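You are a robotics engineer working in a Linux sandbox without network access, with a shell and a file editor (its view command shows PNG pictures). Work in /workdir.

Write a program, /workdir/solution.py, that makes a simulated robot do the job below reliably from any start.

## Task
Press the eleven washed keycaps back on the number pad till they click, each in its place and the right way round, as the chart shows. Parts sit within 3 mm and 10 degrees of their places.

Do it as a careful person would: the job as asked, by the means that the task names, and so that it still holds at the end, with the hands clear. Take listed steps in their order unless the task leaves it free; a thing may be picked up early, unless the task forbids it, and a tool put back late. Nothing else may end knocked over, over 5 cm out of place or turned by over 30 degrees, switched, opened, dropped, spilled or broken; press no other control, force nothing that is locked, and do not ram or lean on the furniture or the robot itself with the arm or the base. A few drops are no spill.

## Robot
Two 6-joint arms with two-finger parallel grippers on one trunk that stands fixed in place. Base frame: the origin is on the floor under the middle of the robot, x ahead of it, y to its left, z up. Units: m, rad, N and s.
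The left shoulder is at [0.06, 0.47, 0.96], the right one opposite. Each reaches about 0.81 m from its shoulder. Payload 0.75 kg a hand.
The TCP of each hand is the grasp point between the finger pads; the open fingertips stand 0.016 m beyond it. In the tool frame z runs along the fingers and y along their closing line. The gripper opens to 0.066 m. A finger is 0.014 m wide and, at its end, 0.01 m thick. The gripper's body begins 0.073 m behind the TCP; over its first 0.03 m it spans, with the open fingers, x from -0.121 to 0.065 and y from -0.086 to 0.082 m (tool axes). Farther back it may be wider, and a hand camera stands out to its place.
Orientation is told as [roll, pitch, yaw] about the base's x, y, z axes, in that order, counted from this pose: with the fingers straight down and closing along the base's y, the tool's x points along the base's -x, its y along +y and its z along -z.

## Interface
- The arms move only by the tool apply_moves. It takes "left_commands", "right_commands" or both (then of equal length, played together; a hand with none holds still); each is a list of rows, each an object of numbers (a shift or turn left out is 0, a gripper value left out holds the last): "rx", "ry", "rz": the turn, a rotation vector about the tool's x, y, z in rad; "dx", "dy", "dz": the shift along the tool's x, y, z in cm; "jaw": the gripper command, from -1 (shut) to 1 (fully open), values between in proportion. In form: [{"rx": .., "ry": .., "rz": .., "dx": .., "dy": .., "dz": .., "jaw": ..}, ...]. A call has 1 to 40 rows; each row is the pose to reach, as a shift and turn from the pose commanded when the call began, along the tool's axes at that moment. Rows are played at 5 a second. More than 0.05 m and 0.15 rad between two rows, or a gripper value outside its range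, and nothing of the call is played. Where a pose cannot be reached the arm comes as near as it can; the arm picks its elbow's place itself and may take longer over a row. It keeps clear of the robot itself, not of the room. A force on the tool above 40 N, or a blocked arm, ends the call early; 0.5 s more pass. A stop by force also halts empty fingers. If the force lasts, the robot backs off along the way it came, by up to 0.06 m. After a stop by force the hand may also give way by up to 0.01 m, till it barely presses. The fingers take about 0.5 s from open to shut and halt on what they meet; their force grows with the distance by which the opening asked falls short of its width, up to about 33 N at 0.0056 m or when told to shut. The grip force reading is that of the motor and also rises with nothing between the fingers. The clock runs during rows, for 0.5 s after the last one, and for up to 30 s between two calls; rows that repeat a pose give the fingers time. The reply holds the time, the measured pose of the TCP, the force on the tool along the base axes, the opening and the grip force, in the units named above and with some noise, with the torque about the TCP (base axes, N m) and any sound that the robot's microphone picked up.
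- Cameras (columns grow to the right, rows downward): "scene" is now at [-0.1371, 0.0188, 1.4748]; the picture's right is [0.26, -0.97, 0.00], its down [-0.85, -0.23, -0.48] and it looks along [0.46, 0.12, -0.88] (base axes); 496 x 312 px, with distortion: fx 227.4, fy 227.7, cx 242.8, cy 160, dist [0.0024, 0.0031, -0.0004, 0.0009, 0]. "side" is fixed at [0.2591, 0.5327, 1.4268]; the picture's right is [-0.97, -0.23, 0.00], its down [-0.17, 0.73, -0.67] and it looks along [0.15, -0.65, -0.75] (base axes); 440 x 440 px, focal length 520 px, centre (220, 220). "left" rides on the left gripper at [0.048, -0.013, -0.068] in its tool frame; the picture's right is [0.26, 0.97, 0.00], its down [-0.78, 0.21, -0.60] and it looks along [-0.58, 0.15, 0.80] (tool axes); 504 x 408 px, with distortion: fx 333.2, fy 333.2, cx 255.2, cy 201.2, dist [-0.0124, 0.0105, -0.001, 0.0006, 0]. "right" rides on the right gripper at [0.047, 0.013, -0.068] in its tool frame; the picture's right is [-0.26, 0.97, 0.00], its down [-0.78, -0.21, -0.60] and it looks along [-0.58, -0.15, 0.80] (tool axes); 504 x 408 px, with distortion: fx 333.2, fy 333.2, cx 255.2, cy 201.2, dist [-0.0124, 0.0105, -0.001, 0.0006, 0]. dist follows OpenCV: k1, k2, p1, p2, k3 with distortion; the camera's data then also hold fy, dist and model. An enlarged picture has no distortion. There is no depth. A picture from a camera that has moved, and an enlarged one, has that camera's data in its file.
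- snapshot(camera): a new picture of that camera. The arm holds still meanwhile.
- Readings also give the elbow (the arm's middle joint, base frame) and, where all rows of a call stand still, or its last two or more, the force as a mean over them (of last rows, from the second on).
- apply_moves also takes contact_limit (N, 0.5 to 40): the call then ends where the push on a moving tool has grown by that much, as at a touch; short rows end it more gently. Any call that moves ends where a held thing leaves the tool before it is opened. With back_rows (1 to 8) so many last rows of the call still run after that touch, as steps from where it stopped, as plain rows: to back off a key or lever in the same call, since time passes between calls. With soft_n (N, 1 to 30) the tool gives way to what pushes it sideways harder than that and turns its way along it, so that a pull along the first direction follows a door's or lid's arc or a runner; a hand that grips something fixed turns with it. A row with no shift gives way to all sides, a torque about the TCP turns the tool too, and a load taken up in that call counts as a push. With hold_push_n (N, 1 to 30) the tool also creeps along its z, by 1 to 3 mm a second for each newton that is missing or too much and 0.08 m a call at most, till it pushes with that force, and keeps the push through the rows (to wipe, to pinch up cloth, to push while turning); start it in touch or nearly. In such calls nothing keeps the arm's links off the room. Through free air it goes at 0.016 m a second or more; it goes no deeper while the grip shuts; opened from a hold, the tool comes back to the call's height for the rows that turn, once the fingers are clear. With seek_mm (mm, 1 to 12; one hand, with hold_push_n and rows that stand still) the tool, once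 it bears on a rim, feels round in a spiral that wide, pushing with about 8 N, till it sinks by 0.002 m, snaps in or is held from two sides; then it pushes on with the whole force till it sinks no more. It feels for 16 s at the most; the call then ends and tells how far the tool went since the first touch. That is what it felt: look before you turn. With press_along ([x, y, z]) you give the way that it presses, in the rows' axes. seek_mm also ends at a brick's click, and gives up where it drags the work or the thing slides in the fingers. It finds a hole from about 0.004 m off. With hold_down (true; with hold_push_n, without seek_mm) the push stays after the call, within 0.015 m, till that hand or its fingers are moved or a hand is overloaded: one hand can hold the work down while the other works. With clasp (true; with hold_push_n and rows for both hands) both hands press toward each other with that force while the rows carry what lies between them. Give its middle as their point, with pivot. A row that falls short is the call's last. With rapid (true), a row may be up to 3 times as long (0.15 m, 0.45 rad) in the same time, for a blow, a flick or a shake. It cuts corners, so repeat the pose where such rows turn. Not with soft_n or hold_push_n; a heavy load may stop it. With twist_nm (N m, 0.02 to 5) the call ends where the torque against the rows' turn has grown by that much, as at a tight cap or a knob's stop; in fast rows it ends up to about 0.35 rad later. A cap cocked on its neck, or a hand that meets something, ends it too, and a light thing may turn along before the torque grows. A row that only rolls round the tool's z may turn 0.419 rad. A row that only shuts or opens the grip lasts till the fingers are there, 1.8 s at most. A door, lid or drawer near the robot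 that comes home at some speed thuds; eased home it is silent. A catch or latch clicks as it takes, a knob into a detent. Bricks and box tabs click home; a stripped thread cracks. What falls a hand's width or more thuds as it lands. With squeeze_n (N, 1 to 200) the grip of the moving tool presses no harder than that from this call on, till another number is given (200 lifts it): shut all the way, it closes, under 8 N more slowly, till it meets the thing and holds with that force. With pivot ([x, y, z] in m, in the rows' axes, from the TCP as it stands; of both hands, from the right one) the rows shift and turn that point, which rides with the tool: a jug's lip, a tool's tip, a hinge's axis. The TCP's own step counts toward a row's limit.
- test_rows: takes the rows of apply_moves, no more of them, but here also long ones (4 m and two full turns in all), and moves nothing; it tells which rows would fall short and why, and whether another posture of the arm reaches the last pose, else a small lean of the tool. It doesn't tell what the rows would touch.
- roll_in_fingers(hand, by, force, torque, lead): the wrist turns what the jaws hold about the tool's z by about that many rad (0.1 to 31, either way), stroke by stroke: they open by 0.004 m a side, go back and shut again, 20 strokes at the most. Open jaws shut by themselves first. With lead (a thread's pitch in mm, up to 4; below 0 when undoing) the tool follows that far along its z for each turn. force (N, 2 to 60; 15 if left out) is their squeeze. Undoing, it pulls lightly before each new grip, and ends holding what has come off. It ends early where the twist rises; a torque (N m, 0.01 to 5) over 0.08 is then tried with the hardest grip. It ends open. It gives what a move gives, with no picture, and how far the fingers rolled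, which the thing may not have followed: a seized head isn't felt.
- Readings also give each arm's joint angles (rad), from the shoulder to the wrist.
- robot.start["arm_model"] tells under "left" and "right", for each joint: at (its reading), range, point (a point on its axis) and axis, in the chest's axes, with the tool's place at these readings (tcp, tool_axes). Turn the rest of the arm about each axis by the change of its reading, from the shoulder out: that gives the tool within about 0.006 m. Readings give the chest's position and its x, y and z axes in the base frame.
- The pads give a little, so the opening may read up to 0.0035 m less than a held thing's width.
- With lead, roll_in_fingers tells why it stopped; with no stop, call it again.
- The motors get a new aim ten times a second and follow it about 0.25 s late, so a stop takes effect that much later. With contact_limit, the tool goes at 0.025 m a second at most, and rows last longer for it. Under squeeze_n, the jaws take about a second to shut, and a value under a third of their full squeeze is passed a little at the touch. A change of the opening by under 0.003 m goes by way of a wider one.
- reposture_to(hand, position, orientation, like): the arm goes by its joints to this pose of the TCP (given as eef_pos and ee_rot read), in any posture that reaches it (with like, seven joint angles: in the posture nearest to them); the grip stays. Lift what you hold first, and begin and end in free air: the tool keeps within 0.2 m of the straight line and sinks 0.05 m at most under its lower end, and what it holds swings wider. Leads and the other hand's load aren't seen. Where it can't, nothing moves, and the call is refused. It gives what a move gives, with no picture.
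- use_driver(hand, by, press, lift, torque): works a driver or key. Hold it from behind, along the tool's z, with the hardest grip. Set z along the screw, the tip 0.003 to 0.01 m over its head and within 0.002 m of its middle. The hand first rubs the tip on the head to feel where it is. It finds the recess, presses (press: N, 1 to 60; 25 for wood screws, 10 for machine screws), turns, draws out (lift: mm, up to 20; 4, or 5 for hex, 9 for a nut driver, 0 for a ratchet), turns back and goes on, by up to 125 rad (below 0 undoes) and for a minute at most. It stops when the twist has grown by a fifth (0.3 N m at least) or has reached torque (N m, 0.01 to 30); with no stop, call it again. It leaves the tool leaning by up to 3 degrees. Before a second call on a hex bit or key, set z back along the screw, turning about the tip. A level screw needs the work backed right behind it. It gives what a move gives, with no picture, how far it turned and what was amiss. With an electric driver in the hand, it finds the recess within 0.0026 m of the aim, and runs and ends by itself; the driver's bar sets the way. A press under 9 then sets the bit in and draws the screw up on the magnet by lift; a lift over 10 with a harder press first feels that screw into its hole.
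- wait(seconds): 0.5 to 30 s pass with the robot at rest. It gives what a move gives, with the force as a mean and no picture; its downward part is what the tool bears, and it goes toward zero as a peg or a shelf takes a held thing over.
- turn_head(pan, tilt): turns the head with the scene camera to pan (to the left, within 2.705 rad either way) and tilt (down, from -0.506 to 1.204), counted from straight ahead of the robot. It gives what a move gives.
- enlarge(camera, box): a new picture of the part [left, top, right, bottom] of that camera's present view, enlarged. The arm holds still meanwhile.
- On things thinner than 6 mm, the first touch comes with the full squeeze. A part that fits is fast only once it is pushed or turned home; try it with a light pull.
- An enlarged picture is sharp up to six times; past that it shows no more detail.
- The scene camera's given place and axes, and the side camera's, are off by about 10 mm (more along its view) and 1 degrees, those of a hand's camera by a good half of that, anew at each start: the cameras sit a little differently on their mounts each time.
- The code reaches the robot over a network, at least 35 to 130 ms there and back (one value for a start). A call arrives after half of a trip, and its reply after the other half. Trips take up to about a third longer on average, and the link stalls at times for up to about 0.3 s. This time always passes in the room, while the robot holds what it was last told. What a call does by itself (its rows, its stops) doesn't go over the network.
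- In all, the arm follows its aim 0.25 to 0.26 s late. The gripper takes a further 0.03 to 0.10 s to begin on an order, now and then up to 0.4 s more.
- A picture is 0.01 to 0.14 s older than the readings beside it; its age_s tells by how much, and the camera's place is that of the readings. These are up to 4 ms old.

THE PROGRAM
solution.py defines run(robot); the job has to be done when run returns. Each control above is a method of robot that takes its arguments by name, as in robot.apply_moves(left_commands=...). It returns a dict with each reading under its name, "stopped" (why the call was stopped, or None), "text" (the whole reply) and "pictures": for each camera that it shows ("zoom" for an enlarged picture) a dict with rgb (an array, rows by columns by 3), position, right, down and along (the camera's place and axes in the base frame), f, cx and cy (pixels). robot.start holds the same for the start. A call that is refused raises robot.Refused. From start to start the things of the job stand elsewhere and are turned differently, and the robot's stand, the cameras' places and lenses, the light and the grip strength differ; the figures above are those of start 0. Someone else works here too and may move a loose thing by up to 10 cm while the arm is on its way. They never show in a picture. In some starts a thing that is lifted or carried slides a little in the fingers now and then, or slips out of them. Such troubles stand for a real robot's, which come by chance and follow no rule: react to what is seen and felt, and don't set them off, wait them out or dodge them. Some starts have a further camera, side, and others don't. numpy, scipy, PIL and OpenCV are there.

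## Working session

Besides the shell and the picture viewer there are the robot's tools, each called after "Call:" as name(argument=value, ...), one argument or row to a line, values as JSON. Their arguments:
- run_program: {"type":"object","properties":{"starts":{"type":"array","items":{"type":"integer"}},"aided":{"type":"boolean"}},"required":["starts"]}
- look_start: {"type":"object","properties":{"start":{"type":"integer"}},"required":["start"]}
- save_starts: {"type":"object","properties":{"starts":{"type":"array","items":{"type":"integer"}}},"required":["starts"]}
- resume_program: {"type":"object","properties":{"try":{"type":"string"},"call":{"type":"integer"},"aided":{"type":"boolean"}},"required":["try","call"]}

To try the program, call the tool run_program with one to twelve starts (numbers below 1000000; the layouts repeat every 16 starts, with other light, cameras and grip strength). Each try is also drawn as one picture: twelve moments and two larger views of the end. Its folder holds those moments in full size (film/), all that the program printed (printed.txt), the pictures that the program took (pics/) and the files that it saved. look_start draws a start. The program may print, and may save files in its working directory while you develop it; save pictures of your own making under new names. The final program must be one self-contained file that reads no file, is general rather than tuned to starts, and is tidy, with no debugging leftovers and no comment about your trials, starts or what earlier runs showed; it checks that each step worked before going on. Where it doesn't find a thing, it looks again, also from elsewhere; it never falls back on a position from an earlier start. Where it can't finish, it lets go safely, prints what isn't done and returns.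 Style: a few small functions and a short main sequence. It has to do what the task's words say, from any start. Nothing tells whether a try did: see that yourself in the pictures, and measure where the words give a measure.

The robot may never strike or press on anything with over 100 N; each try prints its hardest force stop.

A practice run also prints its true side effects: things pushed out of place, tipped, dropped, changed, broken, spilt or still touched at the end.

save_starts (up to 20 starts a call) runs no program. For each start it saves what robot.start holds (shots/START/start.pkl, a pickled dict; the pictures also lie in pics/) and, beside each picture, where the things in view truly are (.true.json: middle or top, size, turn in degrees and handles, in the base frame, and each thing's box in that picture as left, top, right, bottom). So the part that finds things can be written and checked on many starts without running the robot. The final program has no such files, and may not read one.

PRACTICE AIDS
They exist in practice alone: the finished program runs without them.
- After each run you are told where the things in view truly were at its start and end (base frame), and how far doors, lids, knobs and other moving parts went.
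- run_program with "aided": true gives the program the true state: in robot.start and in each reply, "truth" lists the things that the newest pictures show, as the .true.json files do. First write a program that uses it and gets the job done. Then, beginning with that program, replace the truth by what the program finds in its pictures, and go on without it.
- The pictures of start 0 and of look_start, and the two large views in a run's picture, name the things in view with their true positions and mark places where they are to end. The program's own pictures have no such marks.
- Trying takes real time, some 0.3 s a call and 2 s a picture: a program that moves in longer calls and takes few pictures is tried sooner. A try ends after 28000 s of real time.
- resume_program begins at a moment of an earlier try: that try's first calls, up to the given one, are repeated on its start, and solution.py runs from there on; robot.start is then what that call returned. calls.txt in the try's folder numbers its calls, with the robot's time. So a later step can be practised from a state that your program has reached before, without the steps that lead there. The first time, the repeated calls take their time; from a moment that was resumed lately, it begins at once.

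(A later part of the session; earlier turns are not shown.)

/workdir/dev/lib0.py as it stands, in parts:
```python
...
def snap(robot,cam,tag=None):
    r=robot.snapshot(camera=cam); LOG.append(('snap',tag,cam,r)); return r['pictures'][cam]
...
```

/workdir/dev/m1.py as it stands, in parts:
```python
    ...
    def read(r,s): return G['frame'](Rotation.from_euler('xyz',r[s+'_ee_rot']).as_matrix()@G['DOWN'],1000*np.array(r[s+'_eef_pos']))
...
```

Call:
run_program(
  starts=[21,25,27,28],
  aided=true,
)

```text
start 21: the program ran to its end; ended at 2628 s after 1402 calls; force stops 0; side effects: none; picture: runs/023_start21/film.png
truly, at the start (base frame, m): number pad middle [0.446, -0.036, 0.754], turned -66.0 degrees; nine keycap middle [0.473, 0.076, 0.746], turned 170.0 degrees; eight keycap middle [0.467, 0.195, 0.746], turned -163.0 degrees; seven keycap middle [0.502, -0.179, 0.746], turned 74.0 degrees; six keycap middle [0.399, -0.129, 0.746], turned 4.0 degrees; five keycap middle [0.365, 0.092, 0.746], turned -168.0 degrees; four keycap middle [0.412, -0.19, 0.746], turned -174.0 degrees; three keycap middle [0.357, 0.174, 0.746], turned 22.0 degrees; two keycap middle [0.368, -0.196, 0.746], turned 118.0 degrees; one keycap middle [0.489, 0.134, 0.746], turned 51.0 degrees; point keycap middle [0.531, 0.167, 0.746], turned 128.0 degrees; zero keycap middle [0.545, -0.15, 0.746], turned 91.0 degrees; new memory stick middle [0.38, 0.33, 0.763], turned -90.0 degrees; new memory stick middle [0.42, 0.33, 0.763], turned -90.0 degrees; small gold heatsink middle [0.518, 0.24, 0.747], turned -82.0 degrees; new clock cell middle [0.483, 0.314, 0.758], turned -90.0 degrees
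truly, at the end (base frame, m): number pad middle [0.446, -0.036, 0.754], turned -66.0 degrees; nine keycap middle [0.464, -0.038, 0.763], turned -65.0 degrees; eight keycap middle [0.456, -0.021, 0.763], turned -66.0 degrees; seven keycap middle [0.448, -0.003, 0.763], turned -65.0 degrees; six keycap middle [0.446, -0.046, 0.763], turned -70.0 degrees; five keycap middle [0.439, -0.029, 0.763], turned -66.0 degrees; four keycap middle [0.431, -0.011, 0.763], turned -65.0 degrees; three keycap middle [0.429, -0.054, 0.763], turned -63.0 degrees; two keycap middle [0.421, -0.036, 0.763], turned -66.0 degrees; one keycap middle [0.413, -0.019, 0.763], turned -66.0 degrees; point keycap middle [0.412, -0.062, 0.763], turned -64.0 degrees; zero keycap middle [0.4, -0.036, 0.763], turned -66.0 degrees; new memory stick middle [0.38, 0.33, 0.763], turned -90.0 degrees; new memory stick middle [0.42, 0.33, 0.763], turned -90.0 degrees; red graphics card middle [0.54, 0.373, 0.786], turned -90.0 degrees; new clock cell middle [0.483, 0.314, 0.758], turned -90.0 degrees
 0 -1 -5] t0
1726 #908 click 7
1804 #954 click 9
1873 #1000 click 1
advance('3',): the cap is not seen to sit between the fingers
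1910 #1023   ^ T[ 1 -1 19] t50
advance('3',): it is not where it was
1934 #1032   ^ T[-102   26  -21] t100
1953 #1039   found 3 askew [-102   27  -16] t108 T[-102   26  -21] t100
1953 #1039   pinch l cost 7.1 grip 2.3 axis [ 1. -0.  0.] yaw -53 lean 23 roll 6 z -19.8
1980 #1052   lifted w 17.2 T[-103   25   -4] t100
1980 #1052   put down at tilt 37
1997 #1059   found 3 upright T[-108   42  -23] t0
advance('3',): the cap is not seen to sit between the fingers
2030 #1079   ^ T[ 2 -1 22] t51
advance('3',): the cap is not seen to sit between the fingers
2095 #1115   ^ T[ 1 -3 21] t6
advance('3',): the cap does not lie on its stem
2164 #1158   ^ T[ 3 -1  1] t63
2177 #1165   found 3 askew [3 0 0] t63 T[ 3 -1  1] t63
2177 #1165   pinch r cost 4.5 grip 3.2 axis [ 0.  1. -0.] yaw -0 lean 23 roll -0 z 0.6
2202 #1178   lifted w 16.0 T[ 3 -1 13] t59
advance('3',): it is not where it was
2232 #1190   ^ T[ 73   3 -21] t100
2244 #1196   found 3 askew [ 72   5 -23] t99 T[ 73   3 -21] t100
2244 #1196   pinch r cost 7.2 grip 2.7 axis [-1. -0.  0.] yaw -146 lean -30 roll -0 z -23.5
2271 #1209   lifted w 17.5 T[73  3 -6] t100
2271 #1209   put down at tilt 47
2292 #1221   found 2 askew [11 -2 -6] t142 T[12 -3 -6] t140
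2292 #1221   pinch r cost 17.1 grip 8.8 axis [ 1. -0.  0.] yaw -3 lean 16 roll -0 z 2.3
2315 #1233   lifted w 17.8 T[10 -2 11] t141
2315 #1233   put down at tilt 94
advance('2',): stopped in row 8 (right hand): the held thing left the tool; the commanded pose is now the measured one
2320 #1236   ^ T[ 86 -98 -23] t180
2351 #1251   found 2 askew [  3 -20  11] t72 T[ 86 -98 -23] t180
2351 #1251   pinch r cost 6.0 grip 2.3 axis [-1.  0.  0.] yaw -91 lean 0 roll -0 z 5.8
advance('2',): the fingers are empty
2372 #1262   ^ T[ 86 -98 -23] t180
2440 #1296   found 2 askew [ 87 -97 -23] t180 T[ 86 -98 -23] t180
2440 #1296   pinch r cost 12.3 grip 3.0 axis [-1. -0.  0.] yaw 175 lean 23 roll 0 z -24.2
2458 #1306   lifted w 17.9 T[ 86 -99  -5] t179
2458 #1306   put down at tilt 110
2485 #1317   found 2 askew [ 85 -80 -21] t98 T[ 85 -79 -21] t100
2485 #1317   pinch r cost 6.6 grip 2.5 axis [-1.  0. -0.] yaw 156 lean -30 roll 0 z -23.5
2507 #1328   lifted w 17.5 T[ 83 -78  -2] t101
2507 #1328   put down at tilt 46
2528 #1337   found 2 upright T[100 -70 -23] t0
2576 #1370 click 2
2622 #1400 click 3
Not pressed on: none
calls 1402 pictures 581 cpu 628

start 25: the program ran to its end; ended at 1740 s after 937 calls; force stops 0; side effects: none; picture: runs/023_start25/film.png
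truly, at the start (base frame, m): number pad middle [0.368, 0.03, 0.754], turned -90.0 degrees; nine keycap middle [0.306, 0.118, 0.746], turned -149.0 degrees; eight keycap middle [0.49, 0.197, 0.746], turned -55.0 degrees; seven keycap middle [0.264, 0.011, 0.746], turned 56.0 degrees; six keycap middle [0.319, -0.104, 0.746], turned -154.0 degrees; five keycap middle [0.248, 0.079, 0.746], turned 17.0 degrees; four keycap middle [0.321, -0.062, 0.746], turned -103.0 degrees; three keycap middle [0.363, 0.175, 0.746], turned 174.0 degrees; two keycap middle [0.266, -0.055, 0.746], turned 112.0 degrees; one keycap middle [0.464, 0.02, 0.746], turned -24.0 degrees; point keycap middle [0.502, 0.145, 0.746], turned -73.0 degrees; zero keycap middle [0.524, -0.103, 0.746], turned -149.0 degrees; small gold heatsink middle [0.418, 0.29, 0.747], turned -82.0 degrees; new memory stick middle [0.32, 0.38, 0.763], turned -90.0 degrees; new memory stick middle [0.28, 0.38, 0.763], turned -90.0 degrees; new clock cell middle [0.383, 0.364, 0.758], turned -90.0 degrees
truly, at the end (base frame, m): number pad middle [0.368, 0.027, 0.754], turned -89.0 degrees; nine keycap middle [0.384, 0.018, 0.763], turned -90.0 degrees; eight keycap middle [0.383, 0.037, 0.763], turned -89.0 degrees; seven keycap middle [0.383, 0.056, 0.763], turned -89.0 degrees; six keycap middle [0.364, 0.018, 0.763], turned -89.0 degrees; five keycap middle [0.364, 0.037, 0.763], turned -89.0 degrees; four keycap middle [0.364, 0.056, 0.763], turned -90.0 degrees; three keycap middle [0.345, 0.017, 0.763], turned -89.0 degrees; two keycap middle [0.345, 0.037, 0.763], turned -89.0 degrees; one keycap middle [0.345, 0.056, 0.763], turned -96.0 degrees; point keycap middle [0.326, 0.017, 0.763], turned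 -89.0 degrees; zero keycap middle [0.326, 0.046, 0.763], turned -89.0 degrees; new memory stick middle [0.28, 0.38, 0.763], turned -90.0 degrees; new memory stick middle [0.32, 0.38, 0.763], turned -90.0 degrees; red graphics card middle [0.44, 0.423, 0.786], turned -90.0 degrees; new clock cell middle [0.383, 0.364, 0.758], turned -90.0 degrees
-12  -7] t140
 926 #477   found 5 askew [  4 -10 -10] t139 T[ 11 -12  -7] t140
 926 #477   pinch l cost 16.8 grip 4.7 axis [ 0.9 -0.2  0.4] yaw 122 lean -0 roll 0 z -5.9
advance('5',): stopped in row 5 (left hand): the held thing left the tool; the commanded pose is now the measured one
 957 #494   ^ T[ 12 -12  -7] t144
 967 #501   found 5 askew [ 12 -12  -6] t145 T[ 12 -12  -7] t144
 967 #501   pinch l cost 15.3 grip 6.2 axis [0. 1. 0.] yaw -75 lean 16 roll 11 z 0.4
 990 #513   lifted w 17.9 T[ 15 -12  10] t144
 990 #513   put down at tilt 101
1019 #524   found 5 askew [-81   0 -21] t100 T[-80   0 -21] t100
1019 #524   pinch l cost 5.8 grip 2.5 axis [ 1. -0.  0.] yaw 87 lean 23 roll -0 z -24.2
1040 #535   lifted w 17.7 T[-78   1  -5] t100
1040 #535   put down at tilt 37
1058 #543   found 5 upright T[-76   2 -23] t0
1102 #573 click 5
1128 #586 DROP 6 seat
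advance('6',): dropped
1130 #587   ^ T[ -1 -10  -4] t100
1138 #594   found 6 askew [ -4 -10  -4] t98 T[ -1 -10  -4] t100
1138 #594   pinch l cost 13.2 grip 5.8 axis [ 0.9  0.5 -0.1] yaw -93 lean 16 roll -0 z 2.3
1169 #608   lifted w 17.6 T[  1 -10  13] t99
1169 #608   put down at tilt 44
1199 #619   found 6 upright T[ 80  -7 -23] t0
1245 #648 click 6
1273 #662 DROP 8 way
advance('8',): dropped
1275 #663   ^ T[-58  27 -21] t100
1287 #669   found 8 askew [-58  25 -20] t96 T[-58  27 -21] t100
1287 #669   pinch l cost 5.7 grip 2.3 axis [ 1.  0. -0.] yaw -11 lean 16 roll -0 z -24.5
1307 #679   lifted w 16.9 T[-57  25  -6] t100
1307 #679   put down at tilt 44
1329 #688   found 8 upright T[-75  10 -23] t0
1375 #720 click 8
1414 #736 DROP 2 way
advance('2',): dropped
1414 #736   ^ T[10 -4 -4] t93
1424 #743   found 2 askew [ 9 -3 -4] t93 T[10 -4 -4] t93
1424 #743   pinch l cost 12.7 grip 4.6 axis [0. 0. 1.] yaw -6 lean 0 roll -0 z 0.6
1452 #757   lifted w 11.7 T[ 8 -4 11] t94
1452 #757   put down at tilt 93
1472 #766   found 2 askew [-102    4  -21] t100 T[-101    5  -21] t100
1472 #766   pinch l cost 5.9 grip 2.4 axis [ 1. -0.  0.] yaw 66 lean 16 roll -0 z -24.8
1491 #776   lifted w 17.2 T[-101    5   -4] t100
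1491 #776   put down at tilt 44
1509 #784   found 2 upright T[-75  16 -23] t0
advance('2',): stopped in row 10 (left hand): the held thing left the tool; the commanded pose is now the measured one
1544 #804   ^ T[-1 -1 -5] t0
1547 #807   found 2 seated T[-1 -1 -5] t0
1563 #816 click 2
1613 #847 click 7
1653 #876 click 9
1688 #903 click 1
1734 #935 click 3
Not pressed on: none
calls 937 pictures 328 cpu 302

start 27: the program ran to its end; ended at 1883 s after 987 calls; force stops 0; side effects: none; picture: runs/023_start27/film.png
truly, at the start (base frame, m): number pad middle [0.5, -0.156, 0.754], turned -2.0 degrees; nine keycap middle [0.499, -0.036, 0.746], turned -124.0 degrees; eight keycap middle [0.514, 0.049, 0.746], turned -136.0 degrees; seven keycap middle [0.37, -0.225, 0.746], turned -46.0 degrees; six keycap middle [0.476, -0.301, 0.746], turned 20.0 degrees; five keycap middle [0.313, -0.014, 0.746], turned 158.0 degrees; four keycap middle [0.421, -0.161, 0.746], turned 78.0 degrees; three keycap middle [0.367, 0.105, 0.746], turned 71.0 degrees; two keycap middle [0.327, -0.161, 0.746], turned -97.0 degrees; one keycap middle [0.379, -0.094, 0.746], turned -56.0 degrees; point keycap middle [0.558, 0.085, 0.746], turned -62.0 degrees; zero keycap middle [0.551, -0.273, 0.746], turned -169.0 degrees; small gold heatsink middle [0.468, 0.14, 0.747], turned -82.0 degrees; new memory stick middle [0.37, 0.23, 0.763], turned -90.0 degrees; new memory stick middle [0.33, 0.23, 0.763], turned -90.0 degrees; new clock cell middle [0.433, 0.214, 0.758], turned -90.0 degrees
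truly, at the end (base frame, m): number pad middle [0.5, -0.156, 0.754], turned -2.0 degrees; nine keycap middle [0.51, -0.141, 0.763], turned -2.0 degrees; eight keycap middle [0.491, -0.14, 0.763], turned -2.0 degrees; seven keycap middle [0.472, -0.14, 0.763], turned -2.0 degrees; six keycap middle [0.509, -0.16, 0.763], turned -2.0 degrees; five keycap middle [0.49, -0.159, 0.763], turned -2.0 degrees; four keycap middle [0.471, -0.159, 0.763], turned -2.0 degrees; three keycap middle [0.509, -0.179, 0.763], turned -2.0 degrees; two keycap middle [0.49, -0.178, 0.763], turned -2.0 degrees; one keycap middle [0.47, -0.178, 0.763], turned -2.0 degrees; point keycap middle [0.508, -0.198, 0.763], turned -2.0 degrees; zero keycap middle [0.479, -0.197, 0.763], turned -3.0 degrees; new memory stick middle [0.33, 0.23, 0.763], turned -90.0 degrees; new memory stick middle [0.37, 0.23, 0.763], turned -90.0 degrees; red graphics card middle [0.49, 0.273, 0.786], turned -90.0 degrees; new clock cell middle [0.433, 0.214, 0.758], turned -90.0 degrees
 click 6
 856 #440 DROP 8 way
advance('8',): dropped
 858 #441   ^ T[  2  67 -23] t180
 892 #459   found 8 askew [-19 -58  12] t64 T[  2  67 -23] t180
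 892 #459   pinch r cost 4.2 grip 2.4 axis [ 1. -0. -0.] yaw 80 lean 23 roll -11 z 8.0
advance('8',): the fingers are empty
 913 #470   ^ T[  2  67 -23] t180
 991 #513   found 8 askew [  2  67 -23] t179 T[  2  67 -23] t180
 991 #513   pinch l cost 13.9 grip 3.0 axis [1. 0. 0.] yaw -64 lean -40 roll 0 z -22.6
1023 #527   lifted w 18.0 T[ 2 66 -8] t180
1023 #527   put down at tilt 119
1051 #538   found 8 askew [-51 113 -24] t98 T[-52 111 -21] t100
1051 #538   pinch r cost 6.2 grip 2.7 axis [ 1. -0.  0.] yaw -87 lean 16 roll -0 z -24.8
1088 #554   lifted w 17.0 T[-50 110  -8] t100
1088 #554   put down at tilt 44
1110 #563   found 8 upright T[-54  97 -23] t0
1162 #596 click 8
1211 #628 click 2
1230 #639 DROP 7 seat
advance('7',): dropped
1232 #640   ^ T[-53 -24 -23] t0
1263 #658   found 7 upright T[-53 -24 -23] t0
1306 #688 click 7
1390 #733 DROP 9 way
advance('9',): dropped
1390 #733   ^ T[-35  57 -23] t180
1400 #739   found 9 askew [-35  57 -22] t178 T[-35  57 -23] t180
1400 #739   pinch r cost 23.8 grip 2.7 axis [-1.  0. -0.] yaw -86 lean 0 roll 0 z -25.5
1429 #753   lifted w 17.9 T[-35  56  -7] t180
1429 #753   put down at tilt 162
1450 #763   found 9 askew [-76 102 -23] t179 T[-76 102 -23] t180
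1450 #763   pinch l cost 12.2 grip 3.0 axis [-1. -0. -0.] yaw 95 lean 23 roll 0 z -24.2
1478 #776   lifted w 17.8 T[-74 102  -8] t179
1478 #776   put down at tilt 118
1504 #786   found 9 askew [-75 113 -23] t98 T[-75 111 -21] t100
1504 #786   pinch r cost 6.5 grip 2.7 axis [-1.  0. -0.] yaw 93 lean -30 roll 0 z -23.5
1533 #799   lifted w 17.7 T[-73 111  -6] t100
1533 #799   put down at tilt 47
1552 #807   found 9 upright T[-83  99 -23] t0
1602 #839 click 9
1628 #852 DROP 1 seat
advance('1',): dropped
1628 #852   ^ T[-41 -21 -23] t179
1674 #877   found 1 askew [-41 -21 -22] t179 T[-41 -21 -23] t180
1674 #877   pinch r cost 12.0 grip 2.8 axis [-1.  0.  0.] yaw 150 lean 23 roll 0 z -24.2
1692 #886   lifted w 18.1 T[-40 -20  -6] t180
1692 #886   put down at tilt 113
1721 #898   found 1 askew [-59  -3 -22] t89 T[-60  -3 -21] t100
1721 #898   pinch r cost 5.7 grip 2.8 axis [1. 0. 0.] yaw -89 lean 16 roll 6 z -22.5
1745 #908   lifted w 16.5 T[-60  -1  -2] t101
1745 #908   put down at tilt 44
1768 #917   found 1 upright T[-56 -19 -23] t0
1820 #950 click 1
1878 #986 click 3
Not pressed on: none
calls 987 pictures 363 cpu 371

start 28: the program ran to its end; ended at 2681 s after 1475 calls; force stops 0; side effects: none; picture: runs/023_start28/film.png
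truly, at the start (base frame, m): number pad middle [0.499, -0.011, 0.754], turned -100.0 degrees; nine keycap middle [0.596, 0.126, 0.746], turned -4.0 degrees; eight keycap middle [0.514, 0.148, 0.746], turned 63.0 degrees; seven keycap middle [0.405, -0.076, 0.746], turned 101.0 degrees; six keycap middle [0.454, -0.189, 0.746], turned -60.0 degrees; five keycap middle [0.402, -0.021, 0.746], turned 29.0 degrees; four keycap middle [0.373, -0.124, 0.746], turned -27.0 degrees; three keycap middle [0.426, 0.208, 0.746], turned -78.0 degrees; two keycap middle [0.505, -0.182, 0.746], turned 56.0 degrees; one keycap middle [0.483, 0.078, 0.746], turned -155.0 degrees; point keycap middle [0.473, 0.22, 0.746], turned 108.0 degrees; zero keycap middle [0.531, -0.126, 0.746], turned 164.0 degrees; new memory stick middle [0.38, 0.33, 0.763], turned -90.0 degrees; new memory stick middle [0.42, 0.33, 0.763], turned -90.0 degrees; small gold heatsink middle [0.518, 0.24, 0.747], turned -82.0 degrees; new clock cell middle [0.483, 0.314, 0.758], turned -90.0 degrees
truly, at the end (base frame, m): number pad middle [0.5, -0.005, 0.754], turned -99.0 degrees; nine keycap middle [0.514, -0.017, 0.763], turned -98.0 degrees; eight keycap middle [0.516, 0.002, 0.763], turned -98.0 degrees; seven keycap middle [0.519, 0.021, 0.763], turned -99.0 degrees; six keycap middle [0.495, -0.014, 0.763], turned -94.0 degrees; five keycap middle [0.498, 0.005, 0.763], turned -99.0 degrees; four keycap middle [0.501, 0.024, 0.763], turned -100.0 degrees; three keycap middle [0.476, -0.011, 0.763], turned -98.0 degrees; two keycap middle [0.479, 0.008, 0.763], turned -92.0 degrees; one keycap middle [0.482, 0.027, 0.763], turned -93.0 degrees; point keycap middle [0.457, -0.008, 0.763],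 turned -95.0 degrees; zero keycap middle [0.461, 0.02, 0.763], turned -96.0 degrees; new memory stick middle [0.38, 0.33, 0.763], turned -90.0 degrees; new memory stick middle [0.42, 0.33, 0.763], turned -90.0 degrees; red graphics card middle [0.54, 0.373, 0.786], turned -90.0 degrees; new clock cell middle [0.483, 0.314, 0.758], turned -90.0 degrees
ow the measured one
1537 #833   ^ T[ 3 -6 -5] t29
1547 #840   found 6 askew [ 3 -5 -5] t30 T[ 3 -6 -5] t29
1547 #840   pinch r cost 8.2 grip 3.3 axis [-0.1 -0.9  0.4] yaw 176 lean -23 roll 0 z -3.6
advance('6',): the fingers are empty
1585 #858   ^ T[ 1 -9 -6] t46
1597 #866   found 6 askew [ 1 -8 -5] t46 T[ 1 -9 -6] t46
1659 #896 DROP 8 seat
advance('8',): dropped
1660 #897   ^ T[-8 -2 -4] t15
1671 #904   found 8 askew [-10   2  -6] t14 T[-8 -2 -4] t15
1671 #904   pinch l cost 7.5 grip 3.8 axis [-1.   0.   0.2] yaw 87 lean -23 roll 0 z -3.6
1697 #919   lifted w 15.8 T[-6 -2 12] t9
advance('8',): the cap does not click
1786 #973   ^ T[ 0 -3 -5] t20
advance('8',): the cap does not lie on its stem
1788 #976   ^ T[ 0 -3 -5] t20
1803 #984   found 8 askew [ 0 -1 -5] t22 T[ 0 -3 -5] t20
1803 #984   pinch l cost 5.1 grip 3.3 axis [ 1. -0. -0.] yaw -89 lean 23 roll -0 z -3.6
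1833 #997   lifted w 15.4 T[-1 -2  9] t20
advance('8',): it is not where it was
1859 #1007   ^ T[ -97 -155  -23] t0
1882 #1017   found 8 upright T[ -97 -155  -23] t0
1924 #1047 click 8
1954 #1062 DROP 2 seat
advance('2',): dropped
1954 #1062   ^ T[4 0 1] t61
1966 #1070   found 2 askew [4 1 2] t61 T[4 0 1] t61
1966 #1070   pinch r cost 7.8 grip 5.6 axis [-1.   0.1 -0. ] yaw 48 lean 15 roll 17 z 7.7
advance('2',): the fingers are empty
1989 #1082   ^ T[ 0 -1 -1] t32
2000 #1089   found 2 askew [1 0 0] t32 T[ 0 -1 -1] t32
2000 #1089   pinch l cost 8.9 grip 3.6 axis [-0.9 -0.1  0.4] yaw 44 lean -16 roll -0 z 2.3
2031 #1104   lifted w 16.7 T[ 0 -1 12] t33
2031 #1104   put down at tilt 31
advance('2',): stopped in row 7 (left hand): the held thing left the tool; the commanded pose is now the measured one
2036 #1107   ^ T[-12 -24   5] t0
2156 #1159   found 2 askew [-11 -22   5] t1 T[-12 -24   5] t0
2156 #1159   pinch l cost 3.1 grip 2.6 axis [-1. -0. -0.] yaw 57 lean -16 roll 0 z 2.3
2176 #1170   lifted w 17.1 T[-10 -23  23] t2
2244 #1211 click 2
2297 #1239 DROP 7 seat
advance('7',): dropped
2297 #1239   ^ T[-46 -15 -23] t0
2333 #1257   found 7 upright T[-46 -15 -23] t0
2417 #1308 click 7
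2488 #1354 click 9
2533 #1385 click 1
advance('3',): the cap is not seen to sit between the fingers
2590 #1421   ^ T[ 0  8 21] t8
2641 #1456 click 3
2641 #1456   pinch r cost 16.0 grip 5.7 axis [ 1. -0. -0.] yaw -91 lean 23 roll -0 z 0.6
advance('6',): it is not where it was
2655 #1462   ^ T[ 0 -1 -5] t0
2663 #1466   found 6 seated T[ 0 -1 -5] t0
2675 #1473 click 6
Not pressed on: none
calls 1475 pictures 629 cpu 736
```

```bash
cd /workdir; cut -c1-130 runs/023_start21/printed.txt | head -75; echo; cut -c1-130 runs/023_start28/printed.txt | head -68
```

```text
 150 #65 surveyed, missing []
 188 #83 DROP 0 way
advance('0',): dropped
 188 #83   ^ T[ 94  47 -23] t177
 267 #111   found 0 askew [ 93  48 -22] t179 T[ 94  47 -23] t180
 267 #111   pinch r cost 15.7 grip 3.7 axis [-0.  1.  0.] yaw -7 lean 0 roll 0 z -26.3
 292 #122   lifted w 17.7 T[93 49 -8] t180
 292 #122   put down at tilt 177
 313 #131   found 0 askew [112  30 -22] t179 T[112  30 -23] t180
 313 #131   pinch r cost 13.6 grip 2.9 axis [ 1. -0.  0.] yaw 156 lean -40 roll 0 z -22.6
advance('0',): the fingers are empty
 336 #141   ^ T[112  30 -23] t180
 348 #146   found 0 askew [112  31 -22] t179 T[112  30 -23] t180
 348 #146   pinch r cost 13.6 grip 2.9 axis [ 1. -0.  0.] yaw 156 lean -40 roll -0 z -22.6
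advance('0',): the fingers are empty
 375 #158   ^ T[112  30 -23] t180
 387 #163   found 0 askew [111  31 -22] t179 T[112  30 -23] t180
 387 #163   pinch r cost 13.6 grip 2.9 axis [ 1. -0.  0.] yaw 156 lean -40 roll 0 z -22.6
 410 #174   lifted w 37.0 T[110  30  -7] t180
 410 #174   put down at tilt 118
 433 #184   found 0 askew [104  28 -23] t95 T[104  27 -21] t100
 433 #184   pinch r cost 6.6 grip 2.7 axis [-1.   0.1 -0. ] yaw -175 lean -30 roll -0 z -23.5
 454 #193   lifted w 36.6 T[104  27  -5] t100
 454 #193   put down at tilt 47
 468 #199   found 0 upright T[105  29 -23] t0
 508 #227 click 0
 567 #256 DROP . seat
advance('.',): dropped
 567 #256   ^ T[ 22 -90 -22] t5
 673 #316   found . askew [24 35 10] t75 T[ 19 -91 -23] t0
 673 #316   pinch r cost 5.1 grip 2.3 axis [ 1.  -0.1 -0. ] yaw -178 lean 0 roll 0 z 4.8
advance('.',): the fingers are empty
 691 #327   ^ T[ 19 -91 -23] t0
 713 #341   found . askew [-16   0   4] t74 T[ 19 -91 -23] t0
 713 #341   pinch r cost 5.9 grip 3.1 axis [1. 0. 0.] yaw 89 lean -0 roll -11 z 5.3
advance('.',): the fingers are empty
 735 #353   ^ T[ 19 -91 -23] t0
 794 #386   found . askew [ 19 -90 -24] t1 T[ 19 -91 -23] t0
 794 #386   pinch r cost 2.9 grip 2.8 axis [ 1. -0.  0.] yaw -29 lean 0 roll 0 z -26.5
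 821 #397   lifted w 16.5 T[ 19 -90  -5] t2
 875 #431 click .
 893 #442 DROP 4 seat
advance('4',): dropped
 893 #442   ^ T[27  0 -6] t141
 908 #452   found 4 askew [27  1 -5] t143 T[27  0 -6] t141
 908 #452   pinch r cost 11.5 grip 2.9 axis [ 1. -0.  0.] yaw 180 lean 0 roll -0 z -5.9
 927 #463   lifted w 17.6 T[27  0  6] t141
 927 #463   put down at tilt 110
 956 #474   found 4 askew [-60  10 -21] t100 T[-60   8 -21] t100
 956 #474   pinch l cost 5.9 grip 2.4 axis [ 1.  0. -0.] yaw 159 lean 16 roll 0 z -24.8
 978 #484   lifted w 17.5 T[-60   8  -5] t100
 978 #484   put down at tilt 43
1001 #493   found 4 upright T[-70  16 -23] t0
1050 #525 click 4
1096 #556 click 5
1123 #569 DROP 6 seat
advance('6',): dropped
1124 #570   ^ T[ 0  0 -5] t0
1130 #574   found 6 seated T[ 0  0 -5] t0
1140 #580 click 6
1172 #595 DROP 8 way
advance('8',): dropped
1172 #595   ^ T[-135   30  -23] t180
1221 #623   found 8 askew [-134   33  -22] t180 T[-135   32  -23] t180
1221 #623   pinch l cost 12.0 grip 2.8 axis [ 1. -0.  0.] yaw -108 lean 23 roll 0 z -24.2
1241 #633   lifted w 17.9 T[-134   33   -6] t179
1241 #633   put down at tilt 118
1263 #643   found 8 askew [-92   2 -18] t106 T[-92   0 -21] t100
1263 #643   pinch l cost 7.2 grip 2.3 axis [ 1. -0.  0.] yaw -56 lean 16 roll 6 z -21.4
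1285 #654   lifted w 16.9 T[-91   1  -4] t103
1285 #654   put down at tilt 44
1301 #661   found 8 upright T[-90   0 -23] t0
1385 #710 click 8
1414 #725 DROP 2 seat
advance('2',): dropped

 114 #54 surveyed, missing []
 137 #66 DROP 0 seat
advance('0',): dropped
 137 #66   ^ T[ 14 -31 -21] t100
 199 #88   found 0 askew [  9 -31 -22] t93 T[ 14 -31 -21] t100
 199 #88   pinch l cost 9.6 grip 2.8 axis [ 0.9 -0.5  0. ] yaw -83 lean 23 roll -0 z -24.2
 231 #102   lifted w 34.1 T[ 13 -32  -6] t100
 231 #102   put down at tilt 37
 252 #110   found 0 upright T[-25 -68 -23] t0
advance('0',): the cap does not lie on its stem
 296 #138   ^ T[ 1  6 -6] t41
 307 #145   found 0 askew [ 0  8 -6] t40 T[ 1  6 -6] t41
 307 #145   pinch l cost 5.0 grip 3.4 axis [ 1. -0. -0.] yaw 90 lean -16 roll -0 z -4.2
 328 #157   lifted w 34.6 T[1 6 8] t41
advance('0',): the cap does not click
 386 #194   ^ T[ 0 -2 -5] t0
 394 #201 click 0
 425 #215 DROP . seat
advance('.',): dropped
 427 #216   ^ T[-4  6 -4] t22
 437 #223   found . askew [-4  7 -4] t22 T[-4  6 -4] t22
 437 #223   pinch r cost 5.3 grip 2.9 axis [-0.1 -1.  -0.2] yaw -178 lean -16 roll 0 z -4.2
 471 #240   lifted w 16.4 T[-2  1  9] t19
advance('.',): the cap does not click
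 543 #283   ^ T[ 0 -1 -5] t0
advance('.',): the cap does not click
 557 #294   ^ T[ 1 -1 -5] t0
advance('.',): the cap does not click
 567 #303   ^ T[ 1 -1 -5] t0
advance('.',): the cap does not click
 577 #312   ^ T[ 0 -1 -5] t0
 586 #319 click .
 641 #354 click 4
 689 #382 DROP 5 way
advance('5',): dropped
 689 #382   ^ T[  70 -149  -23] t0
 702 #390   found 5 askew [  0 -42   8] t68 T[  70 -149  -23] t0
 702 #390   pinch r cost 5.9 grip 2.8 axis [1. 0. 0.] yaw 100 lean 0 roll 17 z 7.6
advance('5',): the fingers are empty
 733 #405   ^ T[  70 -149  -23] t0
 790 #437   found 5 upright T[  70 -149  -23] t0
 852 #476 click 5
 876 #490 DROP 6 seat
advance('6',): dropped
 878 #491   ^ T[ 0 -9 -6] t41
 889 #499   found 6 askew [ 0 -8 -6] t40 T[ 0 -9 -6] t41
 889 #499   pinch l cost 7.2 grip 5.9 axis [-1.  0.  0.] yaw 90 lean -30 roll -0 z 0.6
advance('6',): stopped in row 3 (left hand): the held thing left the tool; the commanded pose is now the measured one
 920 #515   ^ T[ 0 -9 -6] t41
 931 #522   found 6 askew [ 0 -7 -6] t45 T[ 0 -9 -6] t41
 931 #522   pinch r cost 8.2 grip 6.6 axis [1. 0. 0.] yaw -90 lean 23 roll 0 z 0.6
advance('6',): the fingers are empty
 965 #537   ^ T[ 0 -9 -6] t41
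 979 #545   found 6 askew [-1 -8 -6] t40 T[ 0 -9 -6] t41
 979 #545   pinch r cost 10.8 grip 6.2 axis [-1.  0.  0.] yaw 92 lean -30 roll -0 z 0.6
advance('6',): the fingers are empty
1007 #558   ^ T[  0 -10  -6] t40
1018 #565   found 6 askew [ 0 -8 -6] t40 T[  0 -10  -6] t40
1018 #565   pinch r cost 11.8 grip 6.7 axis [1. 0. 0.] yaw -90 lean 16 roll -0 z 0.6
advance('6',): stopped in row 1 (right hand): the held thing left the tool; the commanded pose is now the measured one
1042 #577   ^ T[ 2 -9 -6] t43
1042 #577   pinch l cost 13.0 grip 5.7 axis [-1. -0. -0.] yaw 90 lean -30 roll 0 z 0.6
advance('6',): the fingers are empty
1072 #591   ^ T[ 1 -8 -6] t41
1086 #599   found 6 askew [ 0 -6 -6] t46 T[ 1 -8 -6] t41
1086 #599   pinch r cost 14.3 grip 6.6 axis [1. 0. 0.] yaw -90 lean 23 roll -0 z 0.6
advance('6',): the fingers are empty
1122 #614   ^ T[ 1 -8 -6] t41
```

```bash
cd /workdir && cut -c1-130 runs/023_start21/printed.txt | sed -n 76,100p; echo; cut -c1-130 runs/023_start28/printed.txt | sed -n 69,100p; echo; cut -c1-130 runs/023_start25/printed.txt | head -50; echo;  cut -c1-130 runs/023_start27/printed.txt | head -36
```

```text
1415 #726   ^ T[11 -1 -6] t140
1428 #734   found 2 askew [11  0 -6] t142 T[11 -1 -6] t140
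1428 #734   pinch r cost 15.4 grip 7.3 axis [ 1. -0.  0.] yaw 0 lean -0 roll 0 z 0.6
advance('2',): stopped in row 5 (right hand): the held thing left the tool; the commanded pose is now the measured one
1454 #748   ^ T[11 -2 -6] t141
1466 #756   found 2 askew [11  0 -6] t142 T[11 -2 -6] t141
1466 #756   pinch r cost 16.5 grip 7.6 axis [-1. -0.  0.] yaw -180 lean -0 roll -0 z 0.6
advance('2',): stopped in row 5 (right hand): the held thing left the tool; the commanded pose is now the measured one
1486 #769   ^ T[11 -2 -6] t141
1496 #776   found 2 askew [11 -1 -6] t142 T[11 -2 -6] t141
1496 #776   pinch r cost 17.1 grip 8.0 axis [-1. -0.  0.] yaw 180 lean -40 roll 0 z 0.9
advance('2',): it is not where it was
1506 #782   ^ T[11 -2 -6] t141
1517 #789   found 2 askew [11 -1 -6] t142 T[11 -2 -6] t141
1517 #789   pinch r cost 15.8 grip 6.5 axis [ 0. -1.  0.] yaw 179 lean -40 roll -0 z 0.9
advance('2',): it is not where it was
1523 #792   ^ T[11 -2 -6] t141
1535 #799   found 2 askew [11 -1 -6] t142 T[11 -2 -6] t141
1535 #799   pinch r cost 15.6 grip 6.5 axis [-1. -0.  0.] yaw 179 lean -40 roll -0 z 0.9
advance('2',): it is not where it was
1545 #805   ^ T[11 -2 -6] t141
1558 #812   found 2 askew [11 -1 -6] t142 T[11 -2 -6] t141
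1558 #812   pinch r cost 16.4 grip 7.2 axis [-1. -0.  0.] yaw 180 lean -40 roll -0 z 0.9
advance('2',): it is not where it was
1567 #818   ^ T[11 -2 -6] t141

1239 #676   found 6 askew [-20 -41   6] t61 T[ 1 -8 -6] t41
1239 #676   pinch r cost 6.5 grip 3.1 axis [ 1. -0. -0.] yaw 97 lean -16 roll 11 z 6.9
advance('6',): it is not where it was
1258 #685   ^ T[ 1 -8 -6] t41
1355 #737   found 6 askew [-18 -38   5] t47 T[ 1 -8 -6] t41
1355 #737   pinch r cost 5.5 grip 2.8 axis [1. 0. 0.] yaw 94 lean -16 roll 6 z 4.6
advance('6',): it is not where it was
1370 #743   ^ T[ 1 -8 -6] t41
1459 #794   found 6 askew [-19 -41   5] t67 T[ 1 -8 -6] t41
1459 #794   pinch r cost 7.5 grip 3.3 axis [-1. -0. -0.] yaw -80 lean 0 roll -17 z 7.7
advance('6',): it is not where it was
1475 #800   ^ T[ 1 -8 -6] t41
1503 #815   found 6 askew [ 1 -8 -6] t40 T[ 1 -8 -6] t41
1503 #815   pinch l cost 16.4 grip 6.0 axis [-1.  0.  0.] yaw 90 lean -30 roll -0 z 0.6
advance('6',): stopped in row 4 (left hand): the held thing left the tool; the commanded pose is now the measured one
1537 #833   ^ T[ 3 -6 -5] t29
1547 #840   found 6 askew [ 3 -5 -5] t30 T[ 3 -6 -5] t29
1547 #840   pinch r cost 8.2 grip 3.3 axis [-0.1 -0.9  0.4] yaw 176 lean -23 roll 0 z -3.6
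advance('6',): the fingers are empty
1585 #858   ^ T[ 1 -9 -6] t46
1597 #866   found 6 askew [ 1 -8 -5] t46 T[ 1 -9 -6] t46
1659 #896 DROP 8 seat
advance('8',): dropped
1660 #897   ^ T[-8 -2 -4] t15
1671 #904   found 8 askew [-10   2  -6] t14 T[-8 -2 -4] t15
1671 #904   pinch l cost 7.5 grip 3.8 axis [-1.   0.   0.2] yaw 87 lean -23 roll 0 z -3.6
1697 #919   lifted w 15.8 T[-6 -2 12] t9
advance('8',): the cap does not click
1786 #973   ^ T[ 0 -3 -5] t20
advance('8',): the cap does not lie on its stem
1788 #976   ^ T[ 0 -3 -5] t20
1803 #984   found 8 askew [ 0 -1 -5] t22 T[ 0 -3 -5] t20

 142 #62 surveyed, missing []
 174 #75 DROP 0 seat
advance('0',): dropped
 174 #75   ^ T[-5 23 -1] t117
 193 #84   found 0 askew [ -8  -3 -17] t82 T[-9 27 -6] t178
 193 #84   pinch l cost 6.9 grip 4.6 axis [ 0.1  1.  -0. ] yaw -174 lean 0 roll 0 z -5.9
advance('0',): it is not where it was
 210 #90   ^ T[-9 27 -6] t178
 241 #104   found 0 askew [-9 29 -5] t178 T[-9 27 -6] t178
 241 #104   pinch l cost 13.0 grip 3.9 axis [-1. -0. -0.] yaw 91 lean 23 roll -0 z -3.6
 260 #115   lifted w 36.4 T[-7 28  8] t178
 260 #115   put down at tilt 115
 290 #127   found 0 askew [-60  40 -21] t100 T[-60  39 -21] t100
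 290 #127   pinch l cost 6.3 grip 2.5 axis [-1. -0.  0.] yaw -30 lean -30 roll -0 z -23.5
 314 #137   lifted w 36.6 T[-59  42  -3] t100
 314 #137   put down at tilt 47
 331 #144   found 0 upright T[-72  51 -23] t0
 375 #173 click 0
advance('.',): stopped in row 4 (left hand): the held thing left the tool; the commanded pose is now the measured one
 395 #185   ^ T[-125  175  -23] t0
 402 #188   found . upright T[-125  175  -23] t0
 426 #200 DROP . seat
advance('.',): dropped
 428 #201   ^ T[ 45 -29 -21] t100
 470 #225   found . askew [ 45 -27 -22] t100 T[ 45 -29 -21] t100
 470 #225   pinch l cost 11.4 grip 3.1 axis [ 0. -0.  1.] yaw 126 lean -0 roll -11 z -22.4
 490 #236   lifted w 11.2 T[ 47 -28  -5] t102
 490 #236   put down at tilt 86
 521 #248   found . askew [ 87  36 -21] t100 T[ 84  32 -21] t100
 521 #248   pinch r cost 5.7 grip 2.4 axis [ 1.  0. -0.] yaw 92 lean 16 roll 0 z -24.8
 545 #260   lifted w 17.2 T[83 33 -7] t100
 545 #260   put down at tilt 43
 561 #267   found . upright T[ 74  34 -23] t0
 606 #298 click .
 637 #314 DROP 4 seat
advance('4',): dropped
 639 #315   ^ T[ 11 -21  -4] t117
 649 #323   found 4 askew [ 10 -20  -6] t118 T[ 11 -21  -4] t117
 649 #323   pinch l cost 17.2 grip 6.8 axis [-1.   0.2 -0.1] yaw 60 lean -0 roll -17 z 1.5
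advance('4',): the fingers are empty
 674 #336   ^ T[ 10 -24  -5] t112
 682 #343   found 4 askew [  9 -22 -10] t113 T[ 10 -24  -5] t112
 682 #343   pinch l cost 19.4 grip 6.6 axis [ 0.8  0.6 -0.3] yaw -69 lean 0 roll -0 z -5.9
 708 #356   lifted w 20.1 T[  9 -24  13] t115
 708 #356   put down at tilt 153
 731 #366   found 4 askew [-57  -3 -21] t100 T[-59   0 -21] t100
 731 #366   pinch l cost 5.9 grip 2.4 axis [ 1. -0.  0.] yaw 72 lean 16 roll 0 z -24.8
 756 #378   lifted w 16.8 T[-59   0  -4] t100
 756 #378   put down at tilt 44
 774 #386   found 4 upright T[-58   0 -23] t0

 217 #91 surveyed, missing []
 281 #129 click 0
 357 #162 DROP . way
advance('.',): dropped
 357 #162   ^ T[-28  45  -7] t146
 367 #169   found . askew [-28  46  -6] t148 T[-28  45  -7] t146
 367 #169   pinch r cost 14.4 grip 3.7 axis [-1.   0.1  0.3] yaw -120 lean 16 roll 0 z -4.2
 398 #183   lifted w 18.7 T[-27  47  11] t146
 398 #183   put down at tilt 109
 432 #196   found . askew [-58 -57 -21] t100 T[-58 -58 -21] t100
 432 #196   pinch r cost 5.8 grip 2.4 axis [ 1.  0. -0.] yaw 97 lean 16 roll -0 z -24.8
 452 #205   lifted w 16.5 T[-58 -57  -4] t100
 452 #205   put down at tilt 44
 474 #213   found . upright T[-67 -46 -23] t0
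 522 #244 click .
 565 #274 click 4
 595 #291 DROP 5 seat
advance('5',): dropped
 596 #292   ^ T[-1 11 -4] t100
 608 #300   found 5 askew [ 0 12 -4] t100 T[-1 11 -4] t100
 608 #300   pinch r cost 7.5 grip 3.7 axis [ 1.  0. -0.] yaw 90 lean 16 roll -0 z -1.1
 626 #311   lifted w 17.9 T[-2 11 11] t100
 626 #311   put down at tilt 44
 644 #319   found 5 upright T[-75  -7 -23] t0
 679 #345 click 5
 697 #356 DROP 6 way
advance('6',): dropped
 699 #357   ^ T[ 50 -69 -23] t0
 738 #378   found 6 upright T[ 50 -69 -23] t0
 790 #409 click 6
 856 #440 DROP 8 way
advance('8',): dropped
 858 #441   ^ T[  2  67 -23] t180
 892 #459   found 8 askew [-19 -58  12] t64 T[  2  67 -23] t180
 892 #459   pinch r cost 4.2 grip 2.4 axis [ 1. -0. -0.] yaw 80 lean 23 roll -11 z 8.0
advance('8',): the fingers are empty
```

```bash
cd /workdir && python3 dev/lg.py 023_start28 527 587 | cut -c1-150; echo; python3 dev/lg.py 023_start21 313 337 out/m.png | cut -c1-150
```

```text
271 528.7 apply r 5 [458.2 -14.3 805.3] [   0.3   16.4 -103.1] F [ 3.6  3.5 -1.1] w 46.5 0.0  
272 pic right [127, 0, 504, 305]
273 pic right [166, 91, 317, 213]
274 531.2 apply r 7 [457.1 -11.5 791.2] [   0.3   16.5 -103.3] F [ 1.9  2.3 -0.3] w 0.1 20.1  
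275 533.2 apply r 7 [456.3 -13.6 790. ] [  -0.1   16.1 -103.2] F [-0.5 -0.6  0.7] w 0.1 19.3  
276 535.2 apply r 7 [457.  -14.8 788.4] [   0.    16.  -103.2] F [-2.3 -2.5  0.1] w 0.1 19.7  
277 537.2 apply r 7 [458.1 -13.9 790. ] [   0.2   16.2 -103.1] F [-1.5 -1.5 -0.8] w 0.1 19.5  
278 538.2 apply r 2 [458.8 -14.6 785.5] [   0.8   15.8 -102.9] F [1.  0.4 6.5] w 0.1 19.7  
279 539.2 apply r 2 [458.4 -16.5 783.9] [   0.8   15.3 -102.7] F [-1.4 -1.5 12.3] w 0.1 20.1  
280 540.1 apply r 2 [458.1 -16.3 783.6] [   1.7   14.8 -101.8] F [ 0.6  1.  17.5] w 0.1 19.8  
281 541.1 apply r 2 [457.9 -17.  783.1] [   2.4   14.2 -101.1] F [ 1.   4.3 22.9] w 0.1 19.3  
282 542.9 apply r 6 [459.6 -13.1 806.8] [   0.2   16.3 -103.4] F [ 2.8  4.1 -1.1] w 0.1 19.9  
283 544.8 apply r 5 [457.9 -11.4 805.9] [   0.3   16.6 -103. ] F [ 6.4  6.4 -1.3] w 45.7 0.1  
284 pic right [134, 0, 504, 300]
285 pic right [172, 100, 320, 220]
286 547.3 apply r 7 [458.8 -13.1 790.7] [   0.4   16.3 -103. ] F [-1.7 -1.2 -1. ] w 0.0 19.3  
287 549.3 apply r 7 [456.6 -10.9 791.3] [   0.3   16.5 -103. ] F [ 4.2  4.9 -0.4] w 0.0 18.8  
288 551.3 apply r 7 [457.1 -12.  791. ] [   0.1   16.4 -103.1] F [ 2.6  2.7 -0.4] w 0.0 19.2  
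289 552.3 apply r 2 [456.9 -15.4 784.7] [   0.5   15.5 -102.8] F [-4.4 -5.4  6.4] w 0.0 18.5  
290 553.2 apply r 2 [457.1 -15.7 783.7] [   1.    15.2 -102.3] F [ 1.6  0.9 12.2] w 0.0 18.9  
291 554.2 apply r 2 [456.8 -15.7 783.3] [   1.7   14.6 -101.4] F [-3.4 -1.  17.2] w 0.0 18.3  
292 555.2 apply r 2 [456.7 -16.4 783. ] [   2.2   14.1 -100.8] F [-0.8  0.9 24. ] w 0.0 18.9  
293 557.0 apply r 6 [460.6 -13.4 810. ] [   0.3   16.7 -103.3] F [4.8 4.7 0. ] w 0.0 18.4  
294 558.8 apply r 5 [456.1 -12.9 807.5] [   0.1   16.1 -103.1] F [-4.4 -4.4  0.5] w 45.8 0.1  
295 pic right [137, 0, 504, 297]
296 pic right [175, 92, 323, 212]
297 561.3 apply r 7 [457.2 -13.3 791.1] [   0.1   16.  -103.1] F [-1.9 -2.4  0.1] w 0.0 16.4  
298 562.3 apply r 2 [457.8 -14.7 784.9] [   0.6   15.6 -102.9] F [-1.5 -4.4  7.7] w 0.0 16.6  
299 563.3 apply r 2 [457.6 -15.8 783.5] [   1.    15.2 -102.5] F [ 3.2  3.8 14.2] w 0.0 15.7  
300 564.2 apply r 2 [457.2 -15.8 783.3] [   1.8   14.7 -101.6] F [ 2.8  4.6 18.4] w 0.0 15.9  
301 565.2 apply r 2 [456.9 -16.5 783. ] [   2.5   14.2 -100.9] F [ 2.   3.4 24.2] w 0.0 16.1  
302 567.2 apply r 7 [457.8 -14.7 804.8] [  -0.1   15.9 -103.4] F [-0.4 -1.5 -0.9] w 0.0 16.4  
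303 569.0 apply r 5 [457.4 -13.7 805.1] [   0.    16.1 -103.1] F [-2.4 -3.8 -0.6] w 45.8 0.2  
304 pic right [129, 0, 504, 303]
305 pic right [170, 91, 320, 213]
306 571.5 apply r 7 [457.5 -13.  789.1] [  -0.1   16.  -103.1] F [ 0.8 -0.2 -1. ] w 0.0 19.5  
307 572.5 apply r 2 [459.1 -14.3 785.2] [   0.5   15.8 -102.9] F [-1.1 -3.3  7. ] w 0.0 19.5  
308 573.5 apply r 2 [459.  -15.2 784.1] [   1.2   15.2 -102.2] F [ 1.1 -0.1 14.5] w 0.0 20.0  
309 574.5 apply r 2 [458.7 -15.4 783.8] [   1.6   14.9 -101.9] F [-0.2  0.  18.4] w 0.0 19.8  
310 575.5 apply r 2 [458.5 -15.8 783.3] [   2.5   14.3 -100.9] F [ 2.1  2.8 24.8] w 0.0 19.4  
311 577.3 apply r 6 [460.  -13.2 805.6] [  -0.1   16.2 -103.5] F [ 1.7  2.  -1.7] w 0.0 19.4  
312 579.1 apply r 5 [459.1 -12.2 805.7] [   0.3   16.3 -103. ] F [ 1.1  1.3 -0.9] w 46.0 0.1  
313 pic right [129, 0, 504, 304]
314 pic right [167, 99, 315, 219]
315 581.6 apply r 7 [458.1 -10.1 791.6] [   0.3   16.6 -103.1] F [ 4.4  5.4 -0.3] w 0.2 19.5  
316 583.6 apply r 7 [457.4 -12.3 789.4] [   0.1   16.3 -103.2] F [ 1.9  2.7 -0.6] w 0.2 19.8  
317 584.8 apply r 2 [457.2 -14.5 784.6] [   0.5   15.9 -102.8] F [-1.4 -1.3  8.1] w 0.2 19.9  ['heard: snap']
318 586.4 apply r 5 [458.2 -14.6 806.4] [   0.    16.  -103.2] F [ 3.1  3.9 -0.6] w 0.2 19.9  

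129 313.2 apply r 12 [ 472.7 -114.8  812.8] [ 0.2 10.  92.4] F [-0.7 -0.8  0.4] w 65.6 0.0  
130 pic right [126, 0, 360, 189]
131 318.5 apply r 15 [ 471.7 -126.2  799. ] [ -0.4 -39.3  92.6] F [ 3.8  2.1 -1.3] w 55.5 0.1  
132 pic right [33, 0, 377, 278]
133 322.4 apply r 7 [ 472.5 -125.7  780.5] [ -0.1 -39.2  92.1] F [ 1.7  0.9 -0.5] w 46.7 0.1  
134 pic right [32, 0, 399, 297]
135 326.3 apply r 7 [ 477.2 -111.9  764.2] [  0.7 -38.9  91.9] F [-2.1  0.  -0.2] w 49.4 0.0  
136 328.3 apply r 7 [ 480.  -111.1  757.8] [  0.3 -39.1  91.9] F [-1.5 -0.6 -0.5] w 49.4 0.0  
137 332.0 apply r 1 [ 480.5 -110.8  758.1] [ -0.1 -39.1  92.3] F [1.7 1.4 0.1] w 0.0 25.8  
138 332.8 apply r 1 [ 480.5 -110.8  758.1] [ -0.1 -39.1  92.3] F [ 2.4  1.3 -0.7] w 0.0 26.0  
139 334.6 apply r 6 [ 481.6 -110.2  775.5] [ -0.4 -39.3  92.3] F [ 2.2  0.5 -0.3] w 0.0 25.6  
140 336.5 apply r 6 [ 483.1 -110.2  802.6] [ -0.7 -39.3  92.2] F [-1.   0.2 -0.7] w 0.0 25.9  
```

```bash
cd /workdir && cat > dev/rq.py <<'E'
"""Replays a logged run from a snapshot with its own code: G=load(run,call) gives its globals, with G['W'] restored."""
import pickle,sys,numpy as np,cv2
sys.path.insert(0,'/workdir/dev'); from mont import mont
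class End(BaseException): pass
class Fake:
    class Refused(Exception): pass
    def __init__(s,start,log,i): s.start=start; s.all=log; s.i=i
    def __getattr__(s,name):
        def call(**k):
            if s.i>=len(s.all): raise End
            n,k0,r=s.all[s.i]
            if n!=name: print('diverged at',s.i,n,name); raise End
            s.i+=1; return r
        return call
LOGS={}
def load(run,call,code=None):
    G={'__name__':'x'}; exec(open(code or f'/workdir/runs/{run}/solution.py').read(),G)
    if run not in LOGS: LOGS[run]=pickle.load(open(f'/workdir/runs/{run}/log.pkl','rb'))
    start,log=LOGS[run]
    R=G['R']=G['Spy'](Fake(start,log,call)); R.log=list(log[:call]); R.resumed=True
    G['restore'](R,run,call); return G
def calls(run): return sorted(pickle.load(open(f'/workdir/runs/{run}/snap.pkl','rb'))[1])
E
cat > dev/q1.py <<'E'
import sys; sys.path.insert(0,'dev'); from rq import *
run='023_start28'; C=calls(run)
for name,a,b in (('0',180,201),('.',265,319),('8',955,976)):
    for c in [c for c in C if a<=c<b]:
        G=load(run,c); G['LOUD'][0]=True
        if name in G['W'].seated:
            G['watch']('ranked',lambda r,*a: print('     ',r[0].arm.side,G['hfmt'](r[0].hold)))
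            try: G['attempt'](G['W'],G['advance'],name)
            except End: pass
E
python3 dev/q1.py
```

```text
(no output)
```

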